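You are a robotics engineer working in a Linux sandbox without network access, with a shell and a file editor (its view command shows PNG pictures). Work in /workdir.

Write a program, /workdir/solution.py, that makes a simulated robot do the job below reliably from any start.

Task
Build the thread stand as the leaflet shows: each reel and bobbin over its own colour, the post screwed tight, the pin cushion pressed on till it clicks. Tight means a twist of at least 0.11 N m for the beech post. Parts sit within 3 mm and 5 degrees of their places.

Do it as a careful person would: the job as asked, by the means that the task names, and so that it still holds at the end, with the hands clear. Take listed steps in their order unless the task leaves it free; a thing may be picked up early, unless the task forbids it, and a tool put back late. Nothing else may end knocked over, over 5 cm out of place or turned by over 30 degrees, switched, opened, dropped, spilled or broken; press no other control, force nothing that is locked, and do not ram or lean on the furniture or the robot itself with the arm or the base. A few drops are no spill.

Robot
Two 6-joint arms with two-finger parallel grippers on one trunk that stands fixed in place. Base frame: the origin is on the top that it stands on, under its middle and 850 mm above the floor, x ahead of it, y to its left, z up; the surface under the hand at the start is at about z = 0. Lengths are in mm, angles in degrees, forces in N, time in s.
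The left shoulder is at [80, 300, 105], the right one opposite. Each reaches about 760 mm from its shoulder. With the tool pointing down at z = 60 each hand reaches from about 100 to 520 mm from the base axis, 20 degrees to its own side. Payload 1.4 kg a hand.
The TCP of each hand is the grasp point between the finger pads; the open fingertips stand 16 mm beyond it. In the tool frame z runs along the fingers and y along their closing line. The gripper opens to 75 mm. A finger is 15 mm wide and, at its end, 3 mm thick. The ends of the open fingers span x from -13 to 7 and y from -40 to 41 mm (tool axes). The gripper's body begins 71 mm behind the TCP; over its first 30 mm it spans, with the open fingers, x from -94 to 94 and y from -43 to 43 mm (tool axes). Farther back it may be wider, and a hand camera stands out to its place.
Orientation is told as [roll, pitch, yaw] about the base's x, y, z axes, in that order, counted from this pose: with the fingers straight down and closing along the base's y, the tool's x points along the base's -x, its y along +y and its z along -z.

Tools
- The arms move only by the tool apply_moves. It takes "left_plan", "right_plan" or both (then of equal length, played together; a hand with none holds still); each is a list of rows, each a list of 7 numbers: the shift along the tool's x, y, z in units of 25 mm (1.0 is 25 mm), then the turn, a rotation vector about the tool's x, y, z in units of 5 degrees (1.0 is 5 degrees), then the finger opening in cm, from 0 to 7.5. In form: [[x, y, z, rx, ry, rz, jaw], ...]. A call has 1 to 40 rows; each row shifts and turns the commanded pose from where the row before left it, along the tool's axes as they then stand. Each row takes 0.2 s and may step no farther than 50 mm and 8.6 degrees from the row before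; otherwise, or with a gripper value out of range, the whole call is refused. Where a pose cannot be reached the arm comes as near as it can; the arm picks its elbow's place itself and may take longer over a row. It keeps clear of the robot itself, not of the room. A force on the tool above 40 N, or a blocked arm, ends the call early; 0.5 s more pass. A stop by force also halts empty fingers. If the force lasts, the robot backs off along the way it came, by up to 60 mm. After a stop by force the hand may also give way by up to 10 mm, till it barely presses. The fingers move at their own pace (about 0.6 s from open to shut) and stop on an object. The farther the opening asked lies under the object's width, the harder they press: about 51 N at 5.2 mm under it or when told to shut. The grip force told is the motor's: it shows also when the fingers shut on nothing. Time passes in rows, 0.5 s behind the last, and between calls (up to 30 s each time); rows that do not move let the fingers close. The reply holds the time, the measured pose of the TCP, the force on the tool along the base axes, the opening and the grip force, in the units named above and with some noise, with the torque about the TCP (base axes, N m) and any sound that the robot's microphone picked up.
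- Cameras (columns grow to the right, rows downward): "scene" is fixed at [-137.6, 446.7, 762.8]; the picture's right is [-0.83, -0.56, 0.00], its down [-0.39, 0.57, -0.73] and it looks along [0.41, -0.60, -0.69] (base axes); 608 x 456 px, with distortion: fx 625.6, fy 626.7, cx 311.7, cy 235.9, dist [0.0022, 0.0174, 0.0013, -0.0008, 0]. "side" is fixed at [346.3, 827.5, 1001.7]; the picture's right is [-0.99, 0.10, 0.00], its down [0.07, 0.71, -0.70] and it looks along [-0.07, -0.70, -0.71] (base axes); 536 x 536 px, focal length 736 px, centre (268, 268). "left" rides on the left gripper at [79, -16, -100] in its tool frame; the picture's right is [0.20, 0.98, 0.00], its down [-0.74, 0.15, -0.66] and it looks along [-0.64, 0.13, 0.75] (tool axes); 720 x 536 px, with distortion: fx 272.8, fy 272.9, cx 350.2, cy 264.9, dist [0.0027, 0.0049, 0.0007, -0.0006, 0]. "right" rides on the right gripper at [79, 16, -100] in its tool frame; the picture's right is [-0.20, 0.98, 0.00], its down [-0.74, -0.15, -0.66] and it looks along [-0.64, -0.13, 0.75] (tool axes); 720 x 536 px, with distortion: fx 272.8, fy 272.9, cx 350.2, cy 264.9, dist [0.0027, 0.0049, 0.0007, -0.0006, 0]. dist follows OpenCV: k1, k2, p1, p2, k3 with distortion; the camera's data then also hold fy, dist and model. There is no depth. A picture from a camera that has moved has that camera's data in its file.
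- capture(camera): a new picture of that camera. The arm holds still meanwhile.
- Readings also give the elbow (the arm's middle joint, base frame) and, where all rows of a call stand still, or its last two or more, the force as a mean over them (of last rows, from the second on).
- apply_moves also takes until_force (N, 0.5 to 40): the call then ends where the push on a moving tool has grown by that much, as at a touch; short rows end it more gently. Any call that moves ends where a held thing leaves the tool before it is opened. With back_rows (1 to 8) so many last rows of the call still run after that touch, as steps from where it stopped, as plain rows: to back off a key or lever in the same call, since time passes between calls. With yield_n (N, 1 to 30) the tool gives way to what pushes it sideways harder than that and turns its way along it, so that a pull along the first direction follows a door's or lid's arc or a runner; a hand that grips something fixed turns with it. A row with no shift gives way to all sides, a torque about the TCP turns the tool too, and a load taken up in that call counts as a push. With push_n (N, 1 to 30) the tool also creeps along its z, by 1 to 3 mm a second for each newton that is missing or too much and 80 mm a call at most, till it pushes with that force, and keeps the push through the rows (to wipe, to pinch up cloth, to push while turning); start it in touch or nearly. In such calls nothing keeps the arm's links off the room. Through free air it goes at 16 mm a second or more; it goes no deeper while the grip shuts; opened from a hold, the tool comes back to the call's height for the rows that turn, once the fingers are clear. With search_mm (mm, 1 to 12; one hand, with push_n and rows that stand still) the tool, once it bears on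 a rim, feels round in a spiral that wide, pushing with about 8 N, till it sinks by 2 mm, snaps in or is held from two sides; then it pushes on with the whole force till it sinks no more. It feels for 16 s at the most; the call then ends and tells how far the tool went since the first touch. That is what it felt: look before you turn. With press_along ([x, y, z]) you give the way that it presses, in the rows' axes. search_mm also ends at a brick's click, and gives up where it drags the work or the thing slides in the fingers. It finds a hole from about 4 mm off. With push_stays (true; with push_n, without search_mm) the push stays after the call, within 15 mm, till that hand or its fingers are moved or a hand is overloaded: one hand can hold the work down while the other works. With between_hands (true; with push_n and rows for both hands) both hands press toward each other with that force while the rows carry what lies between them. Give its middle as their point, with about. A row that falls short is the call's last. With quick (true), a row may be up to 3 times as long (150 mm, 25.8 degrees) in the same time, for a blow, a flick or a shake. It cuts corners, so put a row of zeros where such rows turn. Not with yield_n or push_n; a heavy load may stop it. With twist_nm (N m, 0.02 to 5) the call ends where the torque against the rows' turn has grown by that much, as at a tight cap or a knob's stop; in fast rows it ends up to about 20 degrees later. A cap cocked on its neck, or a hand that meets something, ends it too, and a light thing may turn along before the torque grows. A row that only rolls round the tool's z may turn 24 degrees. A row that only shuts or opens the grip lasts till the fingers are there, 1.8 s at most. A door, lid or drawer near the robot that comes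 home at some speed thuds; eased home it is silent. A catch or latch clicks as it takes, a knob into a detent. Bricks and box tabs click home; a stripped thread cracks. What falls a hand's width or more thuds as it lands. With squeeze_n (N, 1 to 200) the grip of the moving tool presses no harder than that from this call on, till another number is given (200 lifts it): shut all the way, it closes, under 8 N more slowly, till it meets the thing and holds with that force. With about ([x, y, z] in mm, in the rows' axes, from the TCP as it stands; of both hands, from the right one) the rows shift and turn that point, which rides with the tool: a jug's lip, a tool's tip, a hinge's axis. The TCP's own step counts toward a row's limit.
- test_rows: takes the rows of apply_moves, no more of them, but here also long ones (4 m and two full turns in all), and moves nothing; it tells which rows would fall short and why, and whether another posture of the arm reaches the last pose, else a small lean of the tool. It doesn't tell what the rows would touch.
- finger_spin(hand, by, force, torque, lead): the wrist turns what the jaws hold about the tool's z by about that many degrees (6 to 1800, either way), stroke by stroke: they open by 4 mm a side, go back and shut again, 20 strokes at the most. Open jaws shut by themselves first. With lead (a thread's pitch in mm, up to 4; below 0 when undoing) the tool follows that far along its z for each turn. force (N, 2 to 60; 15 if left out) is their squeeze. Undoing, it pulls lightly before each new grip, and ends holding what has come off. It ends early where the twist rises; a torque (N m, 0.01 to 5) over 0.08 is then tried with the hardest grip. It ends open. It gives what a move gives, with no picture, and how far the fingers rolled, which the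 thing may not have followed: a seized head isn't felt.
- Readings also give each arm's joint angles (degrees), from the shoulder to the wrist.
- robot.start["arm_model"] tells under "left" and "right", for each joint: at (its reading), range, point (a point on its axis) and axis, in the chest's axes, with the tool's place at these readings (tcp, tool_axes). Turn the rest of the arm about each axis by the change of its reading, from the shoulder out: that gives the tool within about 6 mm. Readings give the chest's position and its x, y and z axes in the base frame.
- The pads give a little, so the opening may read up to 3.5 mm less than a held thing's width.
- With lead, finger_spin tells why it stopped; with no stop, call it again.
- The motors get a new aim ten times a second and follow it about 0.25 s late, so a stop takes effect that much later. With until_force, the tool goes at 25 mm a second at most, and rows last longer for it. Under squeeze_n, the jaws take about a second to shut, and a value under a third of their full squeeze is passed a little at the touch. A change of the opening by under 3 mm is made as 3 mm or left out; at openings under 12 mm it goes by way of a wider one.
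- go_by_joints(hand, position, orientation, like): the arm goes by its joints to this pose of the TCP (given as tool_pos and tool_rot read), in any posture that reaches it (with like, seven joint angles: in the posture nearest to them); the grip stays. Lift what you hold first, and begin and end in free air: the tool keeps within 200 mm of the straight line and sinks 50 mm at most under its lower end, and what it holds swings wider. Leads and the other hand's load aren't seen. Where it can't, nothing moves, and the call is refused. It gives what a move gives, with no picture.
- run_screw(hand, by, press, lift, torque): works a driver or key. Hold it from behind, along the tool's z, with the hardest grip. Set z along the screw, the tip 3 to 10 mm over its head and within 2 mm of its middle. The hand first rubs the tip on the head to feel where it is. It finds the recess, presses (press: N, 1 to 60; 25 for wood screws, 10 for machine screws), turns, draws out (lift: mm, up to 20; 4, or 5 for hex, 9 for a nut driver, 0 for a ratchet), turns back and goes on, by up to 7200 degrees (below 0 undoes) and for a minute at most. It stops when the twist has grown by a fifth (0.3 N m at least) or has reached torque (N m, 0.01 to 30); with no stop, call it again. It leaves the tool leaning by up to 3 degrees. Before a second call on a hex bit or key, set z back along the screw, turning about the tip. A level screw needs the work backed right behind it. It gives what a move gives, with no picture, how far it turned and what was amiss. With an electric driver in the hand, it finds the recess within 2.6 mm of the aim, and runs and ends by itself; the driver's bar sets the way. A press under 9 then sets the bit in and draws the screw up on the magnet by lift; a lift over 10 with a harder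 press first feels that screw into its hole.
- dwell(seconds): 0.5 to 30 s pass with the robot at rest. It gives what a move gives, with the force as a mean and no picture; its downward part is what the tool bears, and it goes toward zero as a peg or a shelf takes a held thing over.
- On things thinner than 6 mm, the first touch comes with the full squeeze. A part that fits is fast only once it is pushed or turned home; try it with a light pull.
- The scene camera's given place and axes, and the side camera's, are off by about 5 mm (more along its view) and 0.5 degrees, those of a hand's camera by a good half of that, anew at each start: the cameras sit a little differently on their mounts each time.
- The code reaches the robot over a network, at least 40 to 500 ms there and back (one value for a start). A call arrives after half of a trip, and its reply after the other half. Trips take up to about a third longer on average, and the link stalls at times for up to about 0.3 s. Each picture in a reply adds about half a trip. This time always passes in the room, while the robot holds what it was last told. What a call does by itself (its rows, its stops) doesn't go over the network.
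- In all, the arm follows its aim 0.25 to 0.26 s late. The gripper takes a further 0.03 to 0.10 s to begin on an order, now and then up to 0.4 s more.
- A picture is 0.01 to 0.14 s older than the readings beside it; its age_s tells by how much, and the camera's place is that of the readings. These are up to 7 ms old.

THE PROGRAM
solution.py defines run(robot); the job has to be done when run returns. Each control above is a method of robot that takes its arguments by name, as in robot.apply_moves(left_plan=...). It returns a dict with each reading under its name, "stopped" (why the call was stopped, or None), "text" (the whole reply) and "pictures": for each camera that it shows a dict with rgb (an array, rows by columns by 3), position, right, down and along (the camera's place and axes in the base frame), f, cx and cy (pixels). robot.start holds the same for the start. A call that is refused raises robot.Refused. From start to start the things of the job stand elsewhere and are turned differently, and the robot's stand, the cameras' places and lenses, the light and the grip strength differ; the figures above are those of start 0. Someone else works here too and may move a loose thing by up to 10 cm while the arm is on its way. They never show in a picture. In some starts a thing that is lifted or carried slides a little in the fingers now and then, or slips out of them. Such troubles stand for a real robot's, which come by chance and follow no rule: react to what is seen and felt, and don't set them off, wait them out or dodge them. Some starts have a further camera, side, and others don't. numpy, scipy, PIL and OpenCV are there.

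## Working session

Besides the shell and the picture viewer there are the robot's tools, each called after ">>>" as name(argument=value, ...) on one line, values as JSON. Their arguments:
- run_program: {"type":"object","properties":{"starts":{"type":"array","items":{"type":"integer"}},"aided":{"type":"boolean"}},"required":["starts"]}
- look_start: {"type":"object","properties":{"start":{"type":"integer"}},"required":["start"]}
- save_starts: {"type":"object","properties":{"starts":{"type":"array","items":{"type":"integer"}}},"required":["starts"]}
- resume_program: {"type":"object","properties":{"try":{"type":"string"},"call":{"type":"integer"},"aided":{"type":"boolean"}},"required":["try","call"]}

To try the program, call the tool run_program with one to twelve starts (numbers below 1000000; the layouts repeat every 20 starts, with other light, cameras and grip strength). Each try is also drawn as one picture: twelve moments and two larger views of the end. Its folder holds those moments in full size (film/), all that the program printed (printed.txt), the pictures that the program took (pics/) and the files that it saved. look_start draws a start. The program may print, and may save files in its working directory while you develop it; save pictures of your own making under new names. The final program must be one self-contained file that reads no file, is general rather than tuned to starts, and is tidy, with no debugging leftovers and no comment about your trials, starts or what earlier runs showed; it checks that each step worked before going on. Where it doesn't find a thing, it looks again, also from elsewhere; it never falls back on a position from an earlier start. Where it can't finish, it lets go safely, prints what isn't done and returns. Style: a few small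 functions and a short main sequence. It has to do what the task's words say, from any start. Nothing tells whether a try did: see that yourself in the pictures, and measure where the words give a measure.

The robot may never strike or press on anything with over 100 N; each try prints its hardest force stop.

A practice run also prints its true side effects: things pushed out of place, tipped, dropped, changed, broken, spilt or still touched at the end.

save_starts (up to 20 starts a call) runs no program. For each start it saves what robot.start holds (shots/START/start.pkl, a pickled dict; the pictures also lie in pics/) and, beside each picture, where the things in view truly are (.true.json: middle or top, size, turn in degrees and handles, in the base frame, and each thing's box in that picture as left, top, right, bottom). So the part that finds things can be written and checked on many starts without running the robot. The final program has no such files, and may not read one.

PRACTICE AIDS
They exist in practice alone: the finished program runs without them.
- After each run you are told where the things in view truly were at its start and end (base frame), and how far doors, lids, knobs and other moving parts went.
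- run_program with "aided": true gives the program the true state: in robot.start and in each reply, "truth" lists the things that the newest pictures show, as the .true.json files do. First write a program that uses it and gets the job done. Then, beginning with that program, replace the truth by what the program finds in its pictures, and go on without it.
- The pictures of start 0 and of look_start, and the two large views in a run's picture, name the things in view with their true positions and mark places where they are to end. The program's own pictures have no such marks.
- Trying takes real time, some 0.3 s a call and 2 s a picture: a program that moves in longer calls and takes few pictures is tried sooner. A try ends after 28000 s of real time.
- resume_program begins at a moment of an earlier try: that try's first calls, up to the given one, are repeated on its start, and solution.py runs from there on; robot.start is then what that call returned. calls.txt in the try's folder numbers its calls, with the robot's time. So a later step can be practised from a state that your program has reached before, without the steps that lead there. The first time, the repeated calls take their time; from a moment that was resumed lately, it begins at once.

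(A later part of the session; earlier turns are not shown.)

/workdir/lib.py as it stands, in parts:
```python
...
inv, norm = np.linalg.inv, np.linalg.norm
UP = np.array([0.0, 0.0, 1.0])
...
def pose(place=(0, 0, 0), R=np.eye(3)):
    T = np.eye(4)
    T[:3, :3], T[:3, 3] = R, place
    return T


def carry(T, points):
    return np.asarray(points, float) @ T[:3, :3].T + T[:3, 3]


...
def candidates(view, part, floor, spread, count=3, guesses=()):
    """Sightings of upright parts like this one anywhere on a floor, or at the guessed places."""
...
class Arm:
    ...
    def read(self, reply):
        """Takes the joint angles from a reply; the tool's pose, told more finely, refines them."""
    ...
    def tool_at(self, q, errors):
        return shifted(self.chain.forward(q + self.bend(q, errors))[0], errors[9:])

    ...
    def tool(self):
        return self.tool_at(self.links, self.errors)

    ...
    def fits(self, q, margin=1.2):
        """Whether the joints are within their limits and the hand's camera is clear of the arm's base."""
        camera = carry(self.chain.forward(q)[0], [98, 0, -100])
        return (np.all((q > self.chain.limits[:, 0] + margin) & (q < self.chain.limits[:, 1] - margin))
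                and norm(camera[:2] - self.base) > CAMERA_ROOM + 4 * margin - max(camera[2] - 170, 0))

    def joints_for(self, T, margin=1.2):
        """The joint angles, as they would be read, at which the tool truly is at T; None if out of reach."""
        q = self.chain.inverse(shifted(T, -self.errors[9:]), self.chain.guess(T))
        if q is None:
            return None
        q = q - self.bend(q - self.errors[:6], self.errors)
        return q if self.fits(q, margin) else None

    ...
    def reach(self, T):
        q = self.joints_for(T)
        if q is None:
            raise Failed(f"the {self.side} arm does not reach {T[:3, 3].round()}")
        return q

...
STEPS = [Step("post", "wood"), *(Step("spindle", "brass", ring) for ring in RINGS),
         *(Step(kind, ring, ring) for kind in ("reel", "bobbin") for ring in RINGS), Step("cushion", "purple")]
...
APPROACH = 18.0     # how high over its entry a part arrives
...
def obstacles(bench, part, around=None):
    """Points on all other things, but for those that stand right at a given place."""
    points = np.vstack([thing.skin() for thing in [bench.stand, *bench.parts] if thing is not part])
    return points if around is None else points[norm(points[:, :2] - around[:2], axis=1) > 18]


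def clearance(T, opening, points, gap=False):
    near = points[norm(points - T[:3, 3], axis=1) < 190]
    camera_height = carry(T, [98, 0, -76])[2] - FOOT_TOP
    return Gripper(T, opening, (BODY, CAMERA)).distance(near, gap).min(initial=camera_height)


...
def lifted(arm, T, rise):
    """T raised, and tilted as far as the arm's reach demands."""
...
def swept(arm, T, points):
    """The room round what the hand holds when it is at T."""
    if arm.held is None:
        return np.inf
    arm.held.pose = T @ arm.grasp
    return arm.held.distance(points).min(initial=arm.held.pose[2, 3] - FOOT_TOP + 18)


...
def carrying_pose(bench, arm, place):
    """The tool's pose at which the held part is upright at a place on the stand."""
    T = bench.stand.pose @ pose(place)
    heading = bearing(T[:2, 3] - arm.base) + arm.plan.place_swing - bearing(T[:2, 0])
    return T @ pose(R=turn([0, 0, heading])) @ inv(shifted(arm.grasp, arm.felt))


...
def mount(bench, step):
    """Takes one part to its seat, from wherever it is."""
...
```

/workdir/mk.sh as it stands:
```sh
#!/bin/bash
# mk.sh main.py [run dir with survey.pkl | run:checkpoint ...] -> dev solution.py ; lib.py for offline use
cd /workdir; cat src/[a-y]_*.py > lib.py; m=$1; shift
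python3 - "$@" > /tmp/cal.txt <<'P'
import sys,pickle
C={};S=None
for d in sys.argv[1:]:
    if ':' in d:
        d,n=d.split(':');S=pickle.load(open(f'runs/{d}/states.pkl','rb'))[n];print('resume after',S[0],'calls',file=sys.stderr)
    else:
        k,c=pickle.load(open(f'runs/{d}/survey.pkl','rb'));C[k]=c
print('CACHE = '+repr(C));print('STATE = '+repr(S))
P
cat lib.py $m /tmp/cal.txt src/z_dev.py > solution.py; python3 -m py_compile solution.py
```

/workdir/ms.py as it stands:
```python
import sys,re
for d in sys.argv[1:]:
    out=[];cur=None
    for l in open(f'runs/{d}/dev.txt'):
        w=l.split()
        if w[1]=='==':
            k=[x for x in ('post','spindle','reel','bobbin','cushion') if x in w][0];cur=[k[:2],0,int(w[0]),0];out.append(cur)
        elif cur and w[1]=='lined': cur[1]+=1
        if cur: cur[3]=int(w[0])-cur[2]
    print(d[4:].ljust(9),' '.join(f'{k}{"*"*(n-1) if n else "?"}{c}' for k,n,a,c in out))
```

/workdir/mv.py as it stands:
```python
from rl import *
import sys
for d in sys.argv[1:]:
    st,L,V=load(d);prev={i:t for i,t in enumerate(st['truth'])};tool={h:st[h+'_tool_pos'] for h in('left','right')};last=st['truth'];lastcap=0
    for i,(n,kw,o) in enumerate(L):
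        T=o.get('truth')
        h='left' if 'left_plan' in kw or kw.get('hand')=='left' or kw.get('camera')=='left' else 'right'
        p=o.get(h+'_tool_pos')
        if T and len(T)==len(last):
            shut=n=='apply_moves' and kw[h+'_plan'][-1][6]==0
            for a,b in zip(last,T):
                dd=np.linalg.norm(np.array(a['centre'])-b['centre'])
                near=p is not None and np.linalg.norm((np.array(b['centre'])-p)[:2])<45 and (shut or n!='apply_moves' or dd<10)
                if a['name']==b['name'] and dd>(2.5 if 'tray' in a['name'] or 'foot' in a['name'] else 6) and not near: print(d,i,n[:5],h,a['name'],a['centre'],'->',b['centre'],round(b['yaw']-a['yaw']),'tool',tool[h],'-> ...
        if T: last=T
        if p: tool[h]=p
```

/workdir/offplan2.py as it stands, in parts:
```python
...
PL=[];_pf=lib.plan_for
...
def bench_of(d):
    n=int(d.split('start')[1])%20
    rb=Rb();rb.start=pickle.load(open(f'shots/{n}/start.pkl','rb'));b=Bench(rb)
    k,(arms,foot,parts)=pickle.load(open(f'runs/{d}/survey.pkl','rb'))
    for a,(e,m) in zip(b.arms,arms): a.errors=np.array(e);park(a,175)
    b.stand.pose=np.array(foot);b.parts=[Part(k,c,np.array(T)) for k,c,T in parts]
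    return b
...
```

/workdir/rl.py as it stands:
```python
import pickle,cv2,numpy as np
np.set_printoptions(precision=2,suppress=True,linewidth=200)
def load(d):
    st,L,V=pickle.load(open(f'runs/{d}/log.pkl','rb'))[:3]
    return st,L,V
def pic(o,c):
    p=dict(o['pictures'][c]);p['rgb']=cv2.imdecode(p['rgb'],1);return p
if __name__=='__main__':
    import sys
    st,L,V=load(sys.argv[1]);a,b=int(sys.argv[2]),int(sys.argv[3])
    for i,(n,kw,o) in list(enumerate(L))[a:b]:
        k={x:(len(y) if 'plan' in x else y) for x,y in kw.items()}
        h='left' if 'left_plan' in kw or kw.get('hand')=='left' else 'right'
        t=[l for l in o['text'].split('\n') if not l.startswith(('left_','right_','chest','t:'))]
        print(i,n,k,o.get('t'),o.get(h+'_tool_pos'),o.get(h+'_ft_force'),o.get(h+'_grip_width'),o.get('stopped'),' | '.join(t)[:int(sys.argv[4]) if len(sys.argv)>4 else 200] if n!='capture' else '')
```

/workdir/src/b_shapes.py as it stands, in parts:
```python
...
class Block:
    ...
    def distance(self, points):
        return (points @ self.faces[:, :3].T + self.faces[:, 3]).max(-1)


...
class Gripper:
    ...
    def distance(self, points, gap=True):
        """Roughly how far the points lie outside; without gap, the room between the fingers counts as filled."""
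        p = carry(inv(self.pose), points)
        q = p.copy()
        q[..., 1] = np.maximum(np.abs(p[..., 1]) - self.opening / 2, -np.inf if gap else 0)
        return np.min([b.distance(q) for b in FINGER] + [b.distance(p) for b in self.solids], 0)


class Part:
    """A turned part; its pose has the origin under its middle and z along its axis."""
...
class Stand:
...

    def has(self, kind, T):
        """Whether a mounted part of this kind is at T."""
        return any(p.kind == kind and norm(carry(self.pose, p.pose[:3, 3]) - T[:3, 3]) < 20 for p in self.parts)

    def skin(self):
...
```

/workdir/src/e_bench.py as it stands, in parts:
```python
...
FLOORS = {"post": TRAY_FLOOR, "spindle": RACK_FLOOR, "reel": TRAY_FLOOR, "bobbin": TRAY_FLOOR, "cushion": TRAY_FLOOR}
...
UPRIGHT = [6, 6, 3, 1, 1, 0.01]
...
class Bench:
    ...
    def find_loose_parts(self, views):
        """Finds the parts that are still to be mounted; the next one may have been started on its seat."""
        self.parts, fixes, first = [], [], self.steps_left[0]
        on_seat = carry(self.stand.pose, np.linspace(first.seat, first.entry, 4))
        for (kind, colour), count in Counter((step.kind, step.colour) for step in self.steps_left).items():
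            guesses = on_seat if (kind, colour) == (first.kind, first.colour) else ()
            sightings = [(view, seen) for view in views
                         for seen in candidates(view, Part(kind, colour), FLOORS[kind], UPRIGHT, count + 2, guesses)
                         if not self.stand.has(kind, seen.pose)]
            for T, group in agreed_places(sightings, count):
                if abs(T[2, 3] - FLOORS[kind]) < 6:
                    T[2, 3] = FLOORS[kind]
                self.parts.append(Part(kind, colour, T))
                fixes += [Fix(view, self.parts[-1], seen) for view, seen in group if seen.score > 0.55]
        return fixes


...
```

```bash
cd /workdir && cat > t18.py <<'P'
from offplan2 import *
import offplan2
d=sys.argv[1]
b=bench_of(d)
for step in STEPS:
    try: mount(b,step)
    except Failed as e:
        print(step.name,e,PL[-1][1:]);break
arm=b.holder
print(arm.tool[:3,3],arm.links,arm.grasp[:3,3])
goal=carrying_pose(b,arm,step.entry+UP*APPROACH)
points=obstacles(b,arm.held)
print('goal',goal[:3,3],arm.reach(goal))
def room(q,opening,gap):
    T=arm.tool_at(q,arm.errors)
    return np.array([clearance(T,opening,points,gap),swept(arm,T,points),arm.fits(q,0)])
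up,down=[arm.links],[arm.reach(goal)]
for level in range(90,286,15):
    for column,T,opening in ((up,arm.tool,arm.opening),(down,goal,arm.jaw)):
        q=arm.joints_for(lifted(arm,T,level-T[2,3])) if level>T[2,3]+5 else None
        if q is not None: column.append(q);print('  ',level,q,room(q,opening,True))
    across=np.linspace(up[-1],down[-1],int(np.abs(up[-1]-down[-1]).max()/4)+2)
    print(level,np.min([room(q,arm.opening,False) for q in across],0))
P
python3 t18.py 030_start18; grep -n "==" runs/030_start18/dev.txt
```

```text
green bobbin over the green ring the right arm finds no clear way to [355. -90. 134.] (28, 84, 0)
[ 370.4 -104.7   46.7] [ 23.8  23.1  95.1  66.5  61.1 -92.4] [ 4.3 -0.  18. ]
goal [354.7 -89.6 133.9] [ 33.3   4.  100.9  51.2  89.1  -1.5]
   90 [ 23.8  21.4  87.5  75.8  61.1 -92.4] [ 1.4 -5.2  1. ]
90 [ 0.  -5.2  1. ]
   105 [ 23.8  21.2  84.3  79.2  61.1 -92.4] [6.6 3.8 1. ]
105 [5.4 3.8 1. ]
   120 [ 23.8  21.2  80.9  82.6  61.1 -92.4] [12.8  5.1  1. ]
120 [12.8  5.1  1. ]
   135 [ 23.6  17.5  82.7  80.6  60.7 -92.7] [25.8 19.   1. ]
135 [17.3 12.   1. ]
   150 [ 23.6  17.8  78.8  84.1  60.7 -92.7] [39.  33.9  1. ]
   150 [33.3  4.  97.2 54.9 89.1 -1.5] [31.5 34.1  1. ]
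150 [31.5 27.4  1. ]
   165 [ 23.4  14.4  80.2  82.2  60.2 -92.9] [51.5 48.3  1. ]
   165 [33.3  4.3 93.5 58.3 89.1 -1.5] [44.8 44.9  1. ]
165 [42.5 42.4  1. ]
   180 [ 23.2  11.2  81.5  80.3  59.7 -93. ] [63.3 62.   1. ]
   180 [33.3  4.7 89.6 61.8 89.1 -1.5] [54.9 44.9  1. ]
180 [44.8 44.9  1. ]
   195 [ 23.2  11.9  77.1  84.   59.7 -93. ] [74.4 65.2  1. ]
   195 [33.3  5.3 85.5 65.3 89.1 -1.5] [57.2 52.9  1. ]
195 [47.1 50.1  1. ]
   210 [ 22.9   9.   78.1  82.   59.2 -93.2] [79.4 68.6  1. ]
   210 [33.3  6.2 81.  68.9 89.1 -1.5] [59.5 56.   1. ]
210 [52.3 56.   1. ]
   225 [ 22.7   6.1  79.   80.   58.6 -93.3] [88.9 73.8  1. ]
   225 [33.3  7.3 76.2 72.7 89.1 -1.5] [65.6 71.   1. ]
225 [59.1 65.1  1. ]
   240 [ 22.7   7.4  74.   83.8  58.6 -93.3] [101.2  83.5   1. ]
   240 [33.3  8.8 70.9 76.6 89.1 -1.5] [71.7 86.1  1. ]
240 [69.9 74.9  1. ]
   255 [ 22.3   3.7  76.4  80.1  57.9 -93.4] [108.1  91.9   1. ]
   255 [33.3 10.5 65.  80.7 89.1 -1.5] [ 83.2 101.1   1. ]
255 [83.2 84.7  1. ]
   270 [ 22.3   5.3  70.9  84.   57.9 -93.4] [119.9  96.8   1. ]
   270 [33.3 12.7 58.4 85.2 89.1 -1.5] [ 96.4 116.1   1. ]
270 [96.4 95.9  1. ]
   285 [ 22.    1.9  73.2  80.2  57.2 -93.4] [124.5 108.2   1. ]
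   285 [33.3 10.2 59.  83.1 89.1 -1.5] [103.7 129.9   1. ]
285 [103.7 104.9   1. ]
2:53 == wood post left (12, 0, 0) [269. 219.   4.]
12:124 == brass spindle over the green ring right (17, -12, 0) [349. 108.   8.]
17:167 == brass spindle over the yellow ring left (12, 0, 0) [348. 154.   8.]
22:203 == brass spindle over the blue ring left (12, 0, 0) [346. 199.   8.]
28:261 == brass spindle over the red ring left (22, 0, 0) [345. 244.   8.]
33:289 == green reel over the green ring right (22, 48, 24) [ 350. -242.    4.]
50:323 == yellow reel over the yellow ring right (17, -36, -36) [ 353. -342.    4.]
64:356 == blue reel over the blue ring right (22, 0, 0) [ 347. -188.    4.]
80:388 == red reel over the red ring right (35, 0, -12) [ 352. -290.    4.]
89:422 == green bobbin over the green ring right (28, 84, 0) [ 369. -100.    4.]
93:447 == green bobbin over the green ring right (12, 0, 0) [ 282. -292.    4.]
109:485 == yellow bobbin over the yellow ring right (12, 0, 0) [ 279. -190.    4.]
130:555 == blue bobbin over the blue ring right (12, 0, 0) [ 282. -343.    4.]
145:596 == red bobbin over the red ring right (12, 0, 0) [ 281. -241.    4.]
156:635 == purple cushion right (12, -12, 0) [271. 134.   4.]
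```

```bash
cd /workdir && python3 - <<'P'
p='src/b_shapes.py';s=open(p).read()
s=s.replace('''    def has(self, kind, T):
        """Whether a mounted part of this kind is at T."""
        return any(p.kind == kind and norm(carry(self.pose, p.pose[:3, 3]) - T[:3, 3]) < 20 for p in self.parts)
''','''    def mimics(self, part, T):
        """Whether what seems to be a loose part at T is a piece of the foot, or a mounted part."""
        place = carry(inv(self.pose), T[:3, 3])
        return (self.block.distance(place + UP * part.height / 2) < 0
                or any(p.kind == part.kind and norm(p.pose[:3, 3] - place) < 20 for p in self.parts))
''')
open(p,'w').write(s)
p='src/e_bench.py';s=open(p).read()
s=s.replace('''            guesses = on_seat if (kind, colour) == (first.kind, first.colour) else ()
            sightings = [(view, seen) for view in views
                         for seen in candidates(view, Part(kind, colour), FLOORS[kind], UPRIGHT, count + 2, guesses)
                         if not self.stand.has(kind, seen.pose)]
''','''            like, guesses = Part(kind, colour), on_seat if (kind, colour) == (first.kind, first.colour) else ()
            sightings = [(view, seen) for view in views
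                         for seen in candidates(view, like, FLOORS[kind], UPRIGHT, count + 2, guesses)
                         if not self.stand.mimics(like, seen.pose)]
''')
open(p,'w').write(s)
P
./mk.sh x0.py; grep -n "\.has(" src/*.py
```

```text
(no output)
```

>>> run_program(starts=[15,19,40,18,75,89,91,102], aided=true)

```text
start 15: the program ran to its end; ended at 1053 s after 625 calls; force stops 0; side effects: none; picture: runs/031_start15/film.png
truly, at the start (base frame, mm): stone stand foot middle [294.0, -60.0, 21.0], turned -87.0 degrees; brass spindle middle [345.0, 232.0, 53.0], turned -90.0 degrees; red cotton reel middle [335.0, -300.0, 25.0], turned -90.0 degrees; red machine bobbin middle [265.0, -250.0, 10.0], turned -90.0 degrees; brass spindle middle [345.0, 187.0, 53.0], turned -90.0 degrees; blue cotton reel middle [335.0, -198.0, 25.0], turned -90.0 degrees; blue machine bobbin middle [265.0, -352.0, 10.0], turned -90.0 degrees; brass spindle middle [345.0, 143.0, 53.0], turned -90.0 degrees; yellow cotton reel middle [335.0, -352.0, 25.0], turned -90.0 degrees; yellow machine bobbin middle [265.0, -199.0, 10.0], turned -90.0 degrees; brass spindle middle [345.0, 97.0, 53.0], turned -90.0 degrees; green cotton reel middle [335.0, -249.0, 25.0], turned -90.0 degrees; green machine bobbin middle [265.0, -301.0, 10.0], turned -90.0 degrees; beech post middle [268.0, 210.0, 58.0], turned -90.0 degrees; purple pin cushion middle [268.0, 125.0, 22.0], turned -90.0 degrees; reel tray middle [300.0, -275.0, 6.0], turned -90.0 degrees
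truly, at the end (base frame, mm): stone stand foot middle [294.0, -60.0, 21.0], turned -87.0 degrees; brass spindle middle [244.0, -15.0, 54.0], turned -135.0 degrees; red cotton reel middle [244.0, -16.0, 57.0], turned -44.0 degrees; red machine bobbin middle [244.0, -15.0, 84.0], turned -45.0 degrees; brass spindle middle [248.0, -111.0, 54.0], turned -124.0 degrees; blue cotton reel middle [248.0, -112.0, 57.0], turned -65.0 degrees; blue machine bobbin middle [248.0, -111.0, 84.0], turned -29.0 degrees; brass spindle middle [340.0, -10.0, 54.0], turned -111.0 degrees; yellow cotton reel middle [340.0, -11.0, 57.0], turned -32.0 degrees; yellow machine bobbin middle [340.0, -10.0, 84.0], turned -69.0 degrees; brass spindle middle [344.0, -106.0, 54.0], turned -102.0 degrees; green cotton reel middle [344.0, -107.0, 57.0], turned -99.0 degrees; green machine bobbin middle [344.0, -106.0, 84.0], turned -55.0 degrees; beech post middle [294.0, -60.0, 83.0], turned -124.0 degrees; purple pin cushion middle [294.0, -60.0, 143.0], turned -97.0 degrees; reel tray middle [300.0, -275.0, 6.0], turned -90.0 degrees
red bobbin over the red ring: the red bobbin is not where it was
The thread stand is built.
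VERDICT 16 off: [] calls 625 heard [(614, 'snap')]

start 19: the program ran to its end; ended at 998 s after 653 calls; force stops 0; side effects: none; picture: runs/031_start19/film.png
truly, at the start (base frame, mm): stone stand foot middle [300.0, -50.0, 21.0], turned -90.0 degrees; brass spindle middle [345.0, 232.0, 53.0], turned -90.0 degrees; red cotton reel middle [335.0, -300.0, 25.0], turned -90.0 degrees; red machine bobbin middle [265.0, -250.0, 10.0], turned -90.0 degrees; brass spindle middle [345.0, 187.0, 53.0], turned -90.0 degrees; blue cotton reel middle [335.0, -198.0, 25.0], turned -90.0 degrees; blue machine bobbin middle [265.0, -352.0, 10.0], turned -90.0 degrees; brass spindle middle [345.0, 143.0, 53.0], turned -90.0 degrees; yellow cotton reel middle [335.0, -352.0, 25.0], turned -90.0 degrees; yellow machine bobbin middle [265.0, -199.0, 10.0], turned -90.0 degrees; brass spindle middle [345.0, 97.0, 53.0], turned -90.0 degrees; green cotton reel middle [335.0, -249.0, 25.0], turned -90.0 degrees; green machine bobbin middle [265.0, -301.0, 10.0], turned -90.0 degrees; beech post middle [268.0, 210.0, 58.0], turned -90.0 degrees; purple pin cushion middle [268.0, 125.0, 22.0], turned -90.0 degrees; reel tray middle [300.0, -275.0, 6.0], turned -90.0 degrees
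truly, at the end (base frame, mm): stone stand foot middle [300.0, -50.0, 21.0], turned -90.0 degrees; brass spindle middle [252.0, -2.0, 54.0], turned -136.0 degrees; red cotton reel middle [252.0, -3.0, 57.0], turned -47.0 degrees; red machine bobbin middle [252.0, -2.0, 84.0], turned -49.0 degrees; brass spindle middle [252.0, -98.0, 54.0], turned -134.0 degrees; blue cotton reel middle [251.0, -99.0, 57.0], turned -66.0 degrees; blue machine bobbin middle [252.0, -98.0, 84.0], turned -29.0 degrees; brass spindle middle [348.0, -2.0, 54.0], turned -108.0 degrees; yellow cotton reel middle [347.0, -3.0, 57.0], turned 49.0 degrees; yellow machine bobbin middle [348.0, -2.0, 84.0], turned -70.0 degrees; brass spindle middle [348.0, -98.0, 54.0], turned -97.0 degrees; green cotton reel middle [347.0, -99.0, 57.0], turned -100.0 degrees; green machine bobbin middle [348.0, -98.0, 84.0], turned -56.0 degrees; beech post middle [300.0, -50.0, 83.0], turned -126.0 degrees; purple pin cushion middle [300.0, -50.0, 143.0], turned -96.0 degrees; reel tray middle [300.0, -275.0, 6.0], turned -90.0 degrees
The thread stand is built.
VERDICT 16 off: [] calls 653 heard [(642, 'snap')]

start 40: the program ran to its end; ended at 1078 s after 635 calls; force stops 0; side effects: none; picture: runs/031_start40/film.png
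truly, at the start (base frame, mm): stone stand foot middle [298.0, -52.0, 21.0], turned -88.0 degrees; brass spindle middle [345.0, 232.0, 53.0], turned -90.0 degrees; red cotton reel middle [335.0, -300.0, 25.0], turned -90.0 degrees; red machine bobbin middle [265.0, -250.0, 10.0], turned -90.0 degrees; brass spindle middle [345.0, 187.0, 53.0], turned -90.0 degrees; blue cotton reel middle [335.0, -198.0, 25.0], turned -90.0 degrees; blue machine bobbin middle [265.0, -352.0, 10.0], turned -90.0 degrees; brass spindle middle [345.0, 143.0, 53.0], turned -90.0 degrees; yellow cotton reel middle [335.0, -352.0, 25.0], turned -90.0 degrees; yellow machine bobbin middle [265.0, -199.0, 10.0], turned -90.0 degrees; brass spindle middle [345.0, 97.0, 53.0], turned -90.0 degrees; green cotton reel middle [335.0, -249.0, 25.0], turned -90.0 degrees; green machine bobbin middle [265.0, -301.0, 10.0], turned -90.0 degrees; beech post middle [268.0, 210.0, 58.0], turned -90.0 degrees; purple pin cushion middle [268.0, 125.0, 22.0], turned -90.0 degrees; reel tray middle [300.0, -275.0, 6.0], turned -90.0 degrees
truly, at the end (base frame, mm): stone stand foot middle [298.0, -52.0, 21.0], turned -88.0 degrees; brass spindle middle [249.0, -6.0, 54.0], turned -132.0 degrees; red cotton reel middle [248.0, -5.0, 57.0], turned -55.0 degrees; red machine bobbin middle [249.0, -6.0, 84.0], turned -54.0 degrees; brass spindle middle [252.0, -102.0, 54.0], turned -130.0 degrees; blue cotton reel middle [251.0, -102.0, 57.0], turned -62.0 degrees; blue machine bobbin middle [252.0, -102.0, 84.0], turned -21.0 degrees; brass spindle middle [344.0, -2.0, 54.0], turned -106.0 degrees; yellow cotton reel middle [344.0, -2.0, 57.0], turned 44.0 degrees; yellow machine bobbin middle [344.0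, -2.0, 84.0], turned -68.0 degrees; brass spindle middle [348.0, -98.0, 54.0], turned -102.0 degrees; green cotton reel middle [347.0, -99.0, 57.0], turned -97.0 degrees; green machine bobbin middle [348.0, -98.0, 84.0], turned -34.0 degrees; beech post middle [298.0, -52.0, 83.0], turned -123.0 degrees; purple pin cushion middle [298.0, -52.0, 143.0], turned -83.0 degrees; reel tray middle [301.0, -260.0, 6.0], turned -91.0 degrees
The thread stand is built.
VERDICT 16 off: [] calls 635 heard [(624, 'snap')]

start 18: the program ran to its end; ended at 1005 s after 647 calls; force stops 0; side effects: none; picture: runs/031_start18/film.png
truly, at the start (base frame, mm): stone stand foot middle [300.0, -50.0, 21.0], turned -90.0 degrees; brass spindle middle [345.0, 232.0, 53.0], turned -90.0 degrees; red cotton reel middle [335.0, -300.0, 25.0], turned -90.0 degrees; red machine bobbin middle [265.0, -250.0, 10.0], turned -90.0 degrees; brass spindle middle [345.0, 187.0, 53.0], turned -90.0 degrees; blue cotton reel middle [335.0, -198.0, 25.0], turned -90.0 degrees; blue machine bobbin middle [265.0, -352.0, 10.0], turned -90.0 degrees; brass spindle middle [345.0, 143.0, 53.0], turned -90.0 degrees; yellow cotton reel middle [335.0, -352.0, 25.0], turned -90.0 degrees; yellow machine bobbin middle [265.0, -199.0, 10.0], turned -90.0 degrees; brass spindle middle [345.0, 97.0, 53.0], turned -90.0 degrees; green cotton reel middle [335.0, -249.0, 25.0], turned -90.0 degrees; green machine bobbin middle [265.0, -301.0, 10.0], turned -90.0 degrees; beech post middle [268.0, 210.0, 58.0], turned -90.0 degrees; purple pin cushion middle [268.0, 125.0, 22.0], turned -90.0 degrees; reel tray middle [300.0, -275.0, 6.0], turned -90.0 degrees
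truly, at the end (base frame, mm): stone stand foot middle [300.0, -50.0, 21.0], turned -90.0 degrees; brass spindle middle [252.0, -2.0, 54.0], turned -135.0 degrees; red cotton reel middle [252.0, -3.0, 57.0], turned -48.0 degrees; red machine bobbin middle [252.0, -2.0, 84.0], turned -57.0 degrees; brass spindle middle [252.0, -98.0, 54.0], turned -136.0 degrees; blue cotton reel middle [252.0, -99.0, 57.0], turned -67.0 degrees; blue machine bobbin middle [251.0, -99.0, 84.0], turned -26.0 degrees; brass spindle middle [348.0, -2.0, 54.0], turned -107.0 degrees; yellow cotton reel middle [348.0, -2.0, 57.0], turned -35.0 degrees; yellow machine bobbin middle [348.0, -2.0, 84.0], turned -69.0 degrees; brass spindle middle [348.0, -98.0, 54.0], turned -99.0 degrees; green cotton reel middle [349.0, -97.0, 57.0], turned -100.0 degrees; green machine bobbin middle [348.0, -98.0, 84.0], turned -56.0 degrees; beech post middle [300.0, -50.0, 83.0], turned -123.0 degrees; purple pin cushion middle [300.0, -50.0, 143.0], turned -97.0 degrees; reel tray middle [301.0, -276.0, 6.0], turned -90.0 degrees
The thread stand is built.
VERDICT 16 off: [] calls 647 heard [(636, 'snap')]

start 75: the program ran to its end; ended at 1233 s after 685 calls; force stops 0; side effects: none; picture: runs/031_start75/film.png
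truly, at the start (base frame, mm): stone stand foot middle [294.0, -60.0, 21.0], turned -87.0 degrees; brass spindle middle [345.0, 232.0, 53.0], turned -90.0 degrees; red cotton reel middle [335.0, -300.0, 25.0], turned -90.0 degrees; red machine bobbin middle [265.0, -250.0, 10.0], turned -90.0 degrees; brass spindle middle [345.0, 187.0, 53.0], turned -90.0 degrees; blue cotton reel middle [335.0, -198.0, 25.0], turned -90.0 degrees; blue machine bobbin middle [265.0, -352.0, 10.0], turned -90.0 degrees; brass spindle middle [345.0, 143.0, 53.0], turned -90.0 degrees; yellow cotton reel middle [335.0, -352.0, 25.0], turned -90.0 degrees; yellow machine bobbin middle [265.0, -199.0, 10.0], turned -90.0 degrees; brass spindle middle [345.0, 97.0, 53.0], turned -90.0 degrees; green cotton reel middle [335.0, -249.0, 25.0], turned -90.0 degrees; green machine bobbin middle [265.0, -301.0, 10.0], turned -90.0 degrees; beech post middle [268.0, 210.0, 58.0], turned -90.0 degrees; purple pin cushion middle [268.0, 125.0, 22.0], turned -90.0 degrees; reel tray middle [300.0, -275.0, 6.0], turned -90.0 degrees
truly, at the end (base frame, mm): stone stand foot middle [294.0, -60.0, 21.0], turned -87.0 degrees; brass spindle middle [244.0, -15.0, 54.0], turned -136.0 degrees; red cotton reel middle [244.0, -15.0, 57.0], turned -43.0 degrees; red machine bobbin middle [244.0, -15.0, 84.0], turned -46.0 degrees; brass spindle middle [248.0, -111.0, 54.0], turned -125.0 degrees; blue cotton reel middle [248.0, -111.0, 57.0], turned -65.0 degrees; blue machine bobbin middle [248.0, -111.0, 84.0], turned -28.0 degrees; brass spindle middle [340.0, -10.0, 54.0], turned -109.0 degrees; yellow cotton reel middle [339.0, -10.0, 57.0], turned -31.0 degrees; yellow machine bobbin middle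 [340.0, -10.0, 84.0], turned -70.0 degrees; green cotton reel middle [345.0, -106.0, 57.0], turned -97.0 degrees; green machine bobbin middle [345.0, -106.0, 84.0], turned -55.0 degrees; beech post middle [294.0, -60.0, 83.0], turned -124.0 degrees; purple pin cushion middle [294.0, -60.0, 143.0], turned -97.0 degrees; reel tray middle [300.0, -275.0, 6.0], turned -90.0 degrees; spindle tray middle [300.0, 165.0, 13.0], turned -90.0 degrees
The thread stand is built.
VERDICT 16 off: [] calls 685 heard [(674, 'snap')]

start 89: the program ran to its end; ended at 1021 s after 627 calls; force stops 0; side effects: none; picture: runs/031_start89/film.png
truly, at the start (base frame, mm): stone stand foot middle [309.0, -51.0, 21.0], turned -86.0 degrees; brass spindle middle [345.0, 232.0, 53.0], turned -90.0 degrees; red cotton reel middle [335.0, -300.0, 25.0], turned -90.0 degrees; red machine bobbin middle [265.0, -250.0, 10.0], turned -90.0 degrees; brass spindle middle [345.0, 187.0, 53.0], turned -90.0 degrees; blue cotton reel middle [335.0, -198.0, 25.0], turned -90.0 degrees; blue machine bobbin middle [265.0, -352.0, 10.0], turned -90.0 degrees; brass spindle middle [345.0, 143.0, 53.0], turned -90.0 degrees; yellow cotton reel middle [335.0, -352.0, 25.0], turned -90.0 degrees; yellow machine bobbin middle [265.0, -199.0, 10.0], turned -90.0 degrees; brass spindle middle [345.0, 97.0, 53.0], turned -90.0 degrees; green cotton reel middle [335.0, -249.0, 25.0], turned -90.0 degrees; green machine bobbin middle [265.0, -301.0, 10.0], turned -90.0 degrees; beech post middle [268.0, 210.0, 58.0], turned -90.0 degrees; purple pin cushion middle [268.0, 125.0, 22.0], turned -90.0 degrees; reel tray middle [300.0, -275.0, 6.0], turned -90.0 degrees
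truly, at the end (base frame, mm): stone stand foot middle [309.0, -51.0, 21.0], turned -87.0 degrees; brass spindle middle [258.0, -6.0, 54.0], turned -139.0 degrees; red cotton reel middle [257.0, -7.0, 57.0], turned -47.0 degrees; red machine bobbin middle [258.0, -6.0, 84.0], turned -51.0 degrees; brass spindle middle [264.0, -102.0, 54.0], turned -133.0 degrees; blue cotton reel middle [263.0, -103.0, 57.0], turned -66.0 degrees; blue machine bobbin middle [264.0, -102.0, 84.0], turned -27.0 degrees; brass spindle middle [355.0, -1.0, 54.0], turned -106.0 degrees; yellow cotton reel middle [355.0, -1.0, 57.0], turned -23.0 degrees; yellow machine bobbin middle [355.0, -1.0, 84.0], turned -69.0 degrees; brass spindle middle [359.0, -97.0, 54.0], turned -97.0 degrees; green cotton reel middle [359.0, -97.0, 57.0], turned -100.0 degrees; green machine bobbin middle [359.0, -97.0, 84.0], turned -56.0 degrees; beech post middle [309.0, -51.0, 83.0], turned -122.0 degrees; purple pin cushion middle [309.0, -51.0, 143.0], turned -97.0 degrees; reel tray middle [300.0, -275.0, 6.0], turned -90.0 degrees
The thread stand is built.
VERDICT 16 off: [] calls 627 heard [(616, 'snap')]

start 91: the program ran to its end; ended at 1178 s after 640 calls; force stops 0; side effects: none; picture: runs/031_start91/film.png
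truly, at the start (base frame, mm): stone stand foot middle [308.0, -70.0, 21.0], turned -87.0 degrees; brass spindle middle [345.0, 232.0, 53.0], turned -90.0 degrees; red cotton reel middle [335.0, -300.0, 25.0], turned -90.0 degrees; red machine bobbin middle [265.0, -250.0, 10.0], turned -90.0 degrees; brass spindle middle [345.0, 187.0, 53.0], turned -90.0 degrees; blue cotton reel middle [335.0, -198.0, 25.0], turned -90.0 degrees; blue machine bobbin middle [265.0, -352.0, 10.0], turned -90.0 degrees; brass spindle middle [345.0, 143.0, 53.0], turned -90.0 degrees; yellow cotton reel middle [335.0, -352.0, 25.0], turned -90.0 degrees; yellow machine bobbin middle [265.0, -199.0, 10.0], turned -90.0 degrees; brass spindle middle [345.0, 97.0, 53.0], turned -90.0 degrees; green cotton reel middle [335.0, -249.0, 25.0], turned -90.0 degrees; green machine bobbin middle [265.0, -301.0, 10.0], turned -90.0 degrees; beech post middle [268.0, 210.0, 58.0], turned -90.0 degrees; purple pin cushion middle [268.0, 125.0, 22.0], turned -90.0 degrees; reel tray middle [300.0, -275.0, 6.0], turned -90.0 degrees
truly, at the end (base frame, mm): stone stand foot middle [308.0, -70.0, 21.0], turned -87.0 degrees; brass spindle middle [258.0, -25.0, 54.0], turned -136.0 degrees; red cotton reel middle [257.0, -25.0, 57.0], turned -53.0 degrees; red machine bobbin middle [258.0, -25.0, 84.0], turned -55.0 degrees; brass spindle middle [262.0, -121.0, 54.0], turned -124.0 degrees; blue cotton reel middle [262.0, -121.0, 57.0], turned -72.0 degrees; blue machine bobbin middle [262.0, -121.0, 84.0], turned -37.0 degrees; brass spindle middle [354.0, -20.0, 54.0], turned -106.0 degrees; yellow cotton reel middle [354.0, -21.0, 57.0], turned -122.0 degrees; yellow machine bobbin middle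 [354.0, -20.0, 84.0], turned -72.0 degrees; brass spindle middle [358.0, -117.0, 54.0], turned -111.0 degrees; green cotton reel middle [358.0, -117.0, 57.0], turned -104.0 degrees; green machine bobbin middle [358.0, -117.0, 84.0], turned -60.0 degrees; beech post middle [308.0, -70.0, 83.0], turned -123.0 degrees; purple pin cushion middle [308.0, -70.0, 143.0], turned -111.0 degrees; reel tray middle [300.0, -275.0, 6.0], turned -90.0 degrees
The thread stand is built.
VERDICT 16 off: [] calls 640 heard [(629, 'snap')]

start 102: the program ran to its end; ended at 1064 s after 649 calls; force stops 0; side effects: none; picture: runs/031_start102/film.png
truly, at the start (base frame, mm): stone stand foot middle [304.0, -64.0, 21.0], turned -85.0 degrees; brass spindle middle [345.0, 232.0, 53.0], turned -90.0 degrees; red cotton reel middle [335.0, -300.0, 25.0], turned -90.0 degrees; red machine bobbin middle [265.0, -250.0, 10.0], turned -90.0 degrees; brass spindle middle [345.0, 187.0, 53.0], turned -90.0 degrees; blue cotton reel middle [335.0, -198.0, 25.0], turned -90.0 degrees; blue machine bobbin middle [265.0, -352.0, 10.0], turned -90.0 degrees; brass spindle middle [345.0, 143.0, 53.0], turned -90.0 degrees; yellow cotton reel middle [335.0, -352.0, 25.0], turned -90.0 degrees; yellow machine bobbin middle [265.0, -199.0, 10.0], turned -90.0 degrees; brass spindle middle [345.0, 97.0, 53.0], turned -90.0 degrees; green cotton reel middle [335.0, -249.0, 25.0], turned -90.0 degrees; green machine bobbin middle [265.0, -301.0, 10.0], turned -90.0 degrees; beech post middle [268.0, 210.0, 58.0], turned -90.0 degrees; purple pin cushion middle [268.0, 125.0, 22.0], turned -90.0 degrees; reel tray middle [300.0, -275.0, 6.0], turned -90.0 degrees
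truly, at the end (base frame, mm): stone stand foot middle [304.0, -64.0, 21.0], turned -85.0 degrees; brass spindle middle [252.0, -20.0, 54.0], turned -173.0 degrees; red cotton reel middle [252.0, -21.0, 57.0], turned -50.0 degrees; red machine bobbin middle [252.0, -20.0, 84.0], turned -52.0 degrees; brass spindle middle [261.0, -116.0, 54.0], turned -126.0 degrees; blue cotton reel middle [260.0, -117.0, 57.0], turned -72.0 degrees; blue machine bobbin middle [261.0, -116.0, 84.0], turned -34.0 degrees; brass spindle middle [347.0, -12.0, 54.0], turned -110.0 degrees; yellow cotton reel middle [348.0, -12.0, 57.0], turned -26.0 degrees; yellow machine bobbin middle [347.0, -12.0, 84.0], turned -70.0 degrees; brass spindle middle [356.0, -107.0, 54.0], turned -97.0 degrees; green cotton reel middle [356.0, -108.0, 57.0], turned -104.0 degrees; green machine bobbin middle [356.0, -107.0, 84.0], turned -59.0 degrees; beech post middle [304.0, -64.0, 83.0], turned -123.0 degrees; purple pin cushion middle [304.0, -64.0, 143.0], turned -98.0 degrees; reel tray middle [300.0, -275.0, 6.0], turned -90.0 degrees
The thread stand is built.
VERDICT 16 off: [] calls 649 heard [(638, 'snap')]
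```

```bash
cd /workdir && for d in runs/031_*; do echo $d; grep -h "misfit\|FAILED" $d/dev.txt | cut -c1-260; done; python3 mv.py 031_start15 031_start19 031_start40 031_start18 031_start75 031_start89 031_start91 031_start102 2>&1 | cut -c1-220 | head -60
```

```text
runs/031_start102
62 misfit ['r5', 'r4', 'r2', 'r1', 'r0', 'r2', 'r2', 'r2', 'r3', 'r2', 'r4', 'l2', 'l1', 'l1', 'l2', 'l1', 'l2', 'l2', 'l1', 'l4', 'l2', 'r4', 'r3', 'r2']
62 misfit ['r3', 'r3', 'r2', 'r2', 'r2', 'r3', 'r4', 'r3', 'r4', 'r4', 'r6', 'l1', 'l1', 'l1', 'l2', 'l1', 'l2', 'l3', 'l1', 'l4', 'l3', 'r3', 'r4', 'r3']
runs/031_start15
64 misfit ['r3', 'r1', 'r1', 'r2', 'r1', 'r2', 'r1', 'r3', 'r2', 'r4', 'l3', 'l1', 'l1', 'l2', 'l2', 'l2', 'l2', 'l1', 'l4', 'l3', 'r2', 'r2', 'r1', 'r1']
64 misfit ['r2', 'r1', 'r1', 'r3', 'r2', 'r3', 'r1', 'r4', 'r3', 'r5', 'l2', 'l1', 'l1', 'l2', 'l3', 'l3', 'l4', 'l3', 'l4', 'l5', 'r2', 'r2', 'r2', 'r2']
527 FAILED the red bobbin is not where it was []
runs/031_start18
62 misfit ['r3', 'r2', 'r1', 'r1', 'r2', 'r2', 'r3', 'r3', 'r2', 'r2', 'r3', 'l3', 'l1', 'l2', 'l1', 'l1', 'l2', 'l2', 'l3', 'l3', 'l3', 'r3', 'r3', 'r2']
62 misfit ['r3', 'r2', 'r1', 'r2', 'r2', 'r3', 'r3', 'r4', 'r3', 'r3', 'r4', 'l2', 'l2', 'l2', 'l2', 'l3', 'l3', 'l4', 'l5', 'l3', 'l4', 'r3', 'r3', 'r3']
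runs/031_start19
60 misfit ['r3', 'r2', 'r1', 'r0', 'r1', 'r1', 'r2', 'r2', 'r1', 'r2', 'r3', 'l6', 'l1', 'l1', 'l2', 'l1', 'l2', 'l1', 'l3', 'l3', 'r2', 'r2', 'r1']
60 misfit ['r2', 'r1', 'r1', 'r1', 'r1', 'r2', 'r3', 'r2', 'r2', 'r2', 'r4', 'l4', 'l2', 'l2', 'l2', 'l2', 'l3', 'l4', 'l4', 'l5', 'r2', 'r2', 'r2']
runs/031_start40
64 misfit ['r1', 'r2', 'r1', 'r1', 'r2', 'r2', 'r1', 'r1', 'r2', 'r3', 'r3', 'l2', 'l1', 'l1', 'l3', 'l2', 'l2', 'l1', 'l1', 'l4', 'l3', 'r1', 'r1', 'r1', 'r2']
64 misfit ['r1', 'r2', 'r1', 'r1', 'r2', 'r2', 'r2', 'r1', 'r2', 'r3', 'r3', 'l1', 'l2', 'l1', 'l3', 'l3', 'l3', 'l3', 'l2', 'l5', 'l4', 'r1', 'r1', 'r1', 'r2']
runs/031_start75
64 misfit ['r2', 'r3', 'r2', 'r1', 'r2', 'r1', 'r3', 'r2', 'r4', 'r1', 'r4', 'l3', 'l1', 'l1', 'l2', 'l2', 'l2', 'l2', 'l1', 'l3', 'l4', 'r1', 'r2', 'r1', 'r2']
64 misfit ['r2', 'r3', 'r2', 'r1', 'r2', 'r2', 'r4', 'r2', 'r5', 'r2', 'r5', 'l1', 'l2', 'l1', 'l2', 'l3', 'l3', 'l4', 'l3', 'l3', 'l5', 'r2', 'r2', 'r2', 'r2']
runs/031_start89
64 misfit ['r6', 'r4', 'r1', 'r2', 'r2', 'r2', 'r2', 'r2', 'r3', 'r2', 'r4', 'l4', 'l1', 'l1', 'l2', 'l1', 'l2', 'l1', 'l1', 'l3', 'l3', 'r4', 'r2', 'r2', 'r2']
64 misfit ['r3', 'r3', 'r2', 'r3', 'r3', 'r4', 'r4', 'r4', 'r5', 'r3', 'r6', 'l3', 'l1', 'l1', 'l2', 'l3', 'l3', 'l3', 'l3', 'l2', 'l5', 'r2', 'r2', 'r3', 'r3']
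runs/031_start91
60 misfit ['r3', 'r4', 'r2', 'r1', 'r1', 'r1', 'r2', 'r1', 'r2', 'r3', 'r4', 'l5', 'l1', 'l1', 'l4', 'l3', 'l3', 'l3', 'l2', 'l3', 'r2', 'r2', 'r2']
60 misfit ['r2', 'r3', 'r2', 'r2', 'r2', 'r2', 'r4', 'r3', 'r4', 'r4', 'r5', 'l3', 'l2', 'l2', 'l4', 'l4', 'l4', 'l6', 'l4', 'l4', 'r2', 'r3', 'r3']
031_start15 526 apply right red machine bobbin [265.0, -250.0, 10.0] -> [294.0, -195.0, 10.0] 2 tool [263.3, -249.4, 76.4] -> [263.7, -249.2, 31.6] 905.5
031_start40 450 apply right reel tray [300.0, -275.0, 6.0] -> [302.0, -270.0, 6.0] -1 tool [265.7, -301.2, 27.7] -> [265.3, -301.9, 27.4] 832.5
031_start40 525 apply right reel tray [301.0, -269.0, 6.0] -> [303.0, -264.0, 6.0] 0 tool [265.8, -351.9, 27.9] -> [265.4, -352.6, 27.9] 931.8
```

```bash
cd /workdir && python3 ms.py 031_start15 031_start19 031_start40 031_start18 031_start75 031_start89 031_start91 031_start102 2>&1 | cut -c1-260 | head -40; python3 t16.py 031_start15 031_start19 031_start40 031_start18 031_start75 031_start89 031_start91 031_start102 2>&1 | cut -c1-220 | head -30
```

```text
start15   po76 sp34 sp36 sp42 sp33 re34 re30 re28 re31 bo40 bo40 bo33 bo?30 bo35 cu32
start19   po77 sp71 sp38 sp39 sp65 re30 re28 re27 re30 bo39 bo35 bo39 bo35 cu33
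start40   po72 sp44 sp51 sp*50 sp*36 re32 re28 re28 re34 bo40 bo35 bo37 bo35 cu42
start18   po68 sp*44 sp29 sp*69 sp32 re38 re40 re32 re29 bo40 bo41 bo33 bo39 cu44
start75   po76 sp43 sp60 sp53 sp33 re32 re35 re28 re36 bo39 bo38 bo47 bo48 cu46
start89   po66 sp43 sp43 sp50 sp43 re31 re34 re28 re32 bo34 bo39 bo39 bo38 cu36
start91   po83 sp33 sp41 sp74 sp46 re28 re27 re29 re32 bo34 bo34 bo32 bo44 cu36
start102  po77 sp34 sp47 sp64 sp32 re29 re36 re29 re27 bo34 bo40 bo38 bo45 cu48
031_start15 holds 14
031_start19 74 after grip + 4 beech post dz -3.9 tool dz 12 tilt 1 0 w 25.1 
031_start19 365 after grip + 3 green cotton reel dz -6.4 tool dz 81 tilt 1 1 w 27.6 
031_start19 holds 14
031_start40 147 after grip + 1 brass spindle dz -23.0 tool dz 23 tilt 0 0 w 4.8 
031_start40 149 after grip + 3 brass spindle dz -26.2 tool dz 26 tilt 0 0 w 4.8 
031_start40 holds 14
031_start18 holds 14
031_start75 152 after grip + 1 brass spindle dz -10.3 tool dz 27 tilt 0 3 w 4.8 
031_start75 645 after grip + 3 purple pin cushion dz -1.3 tool dz 96 tilt 0 8 w 45.0 
031_start75 646 after grip + 4 purple pin cushion dz 2.8 tool dz 25 tilt 8 0 w 45.0 
031_start75 holds 14
031_start89 holds 14
031_start91 189 after grip + 3 brass spindle dz -3.6 tool dz 19 tilt 1 3 w 4.4 
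031_start91 303 after grip + 3 brass spindle dz -4.9 tool dz 20 tilt 1 2 w 4.8 
031_start91 379 after grip + 4 yellow cotton reel dz -6.5 tool dz 40 tilt 0 1 w 30.0 
031_start91 holds 14
031_start102 360 after grip + 4 yellow cotton reel dz -4.5 tool dz 38 tilt 0 1 w 29.8 
031_start102 holds 14
```

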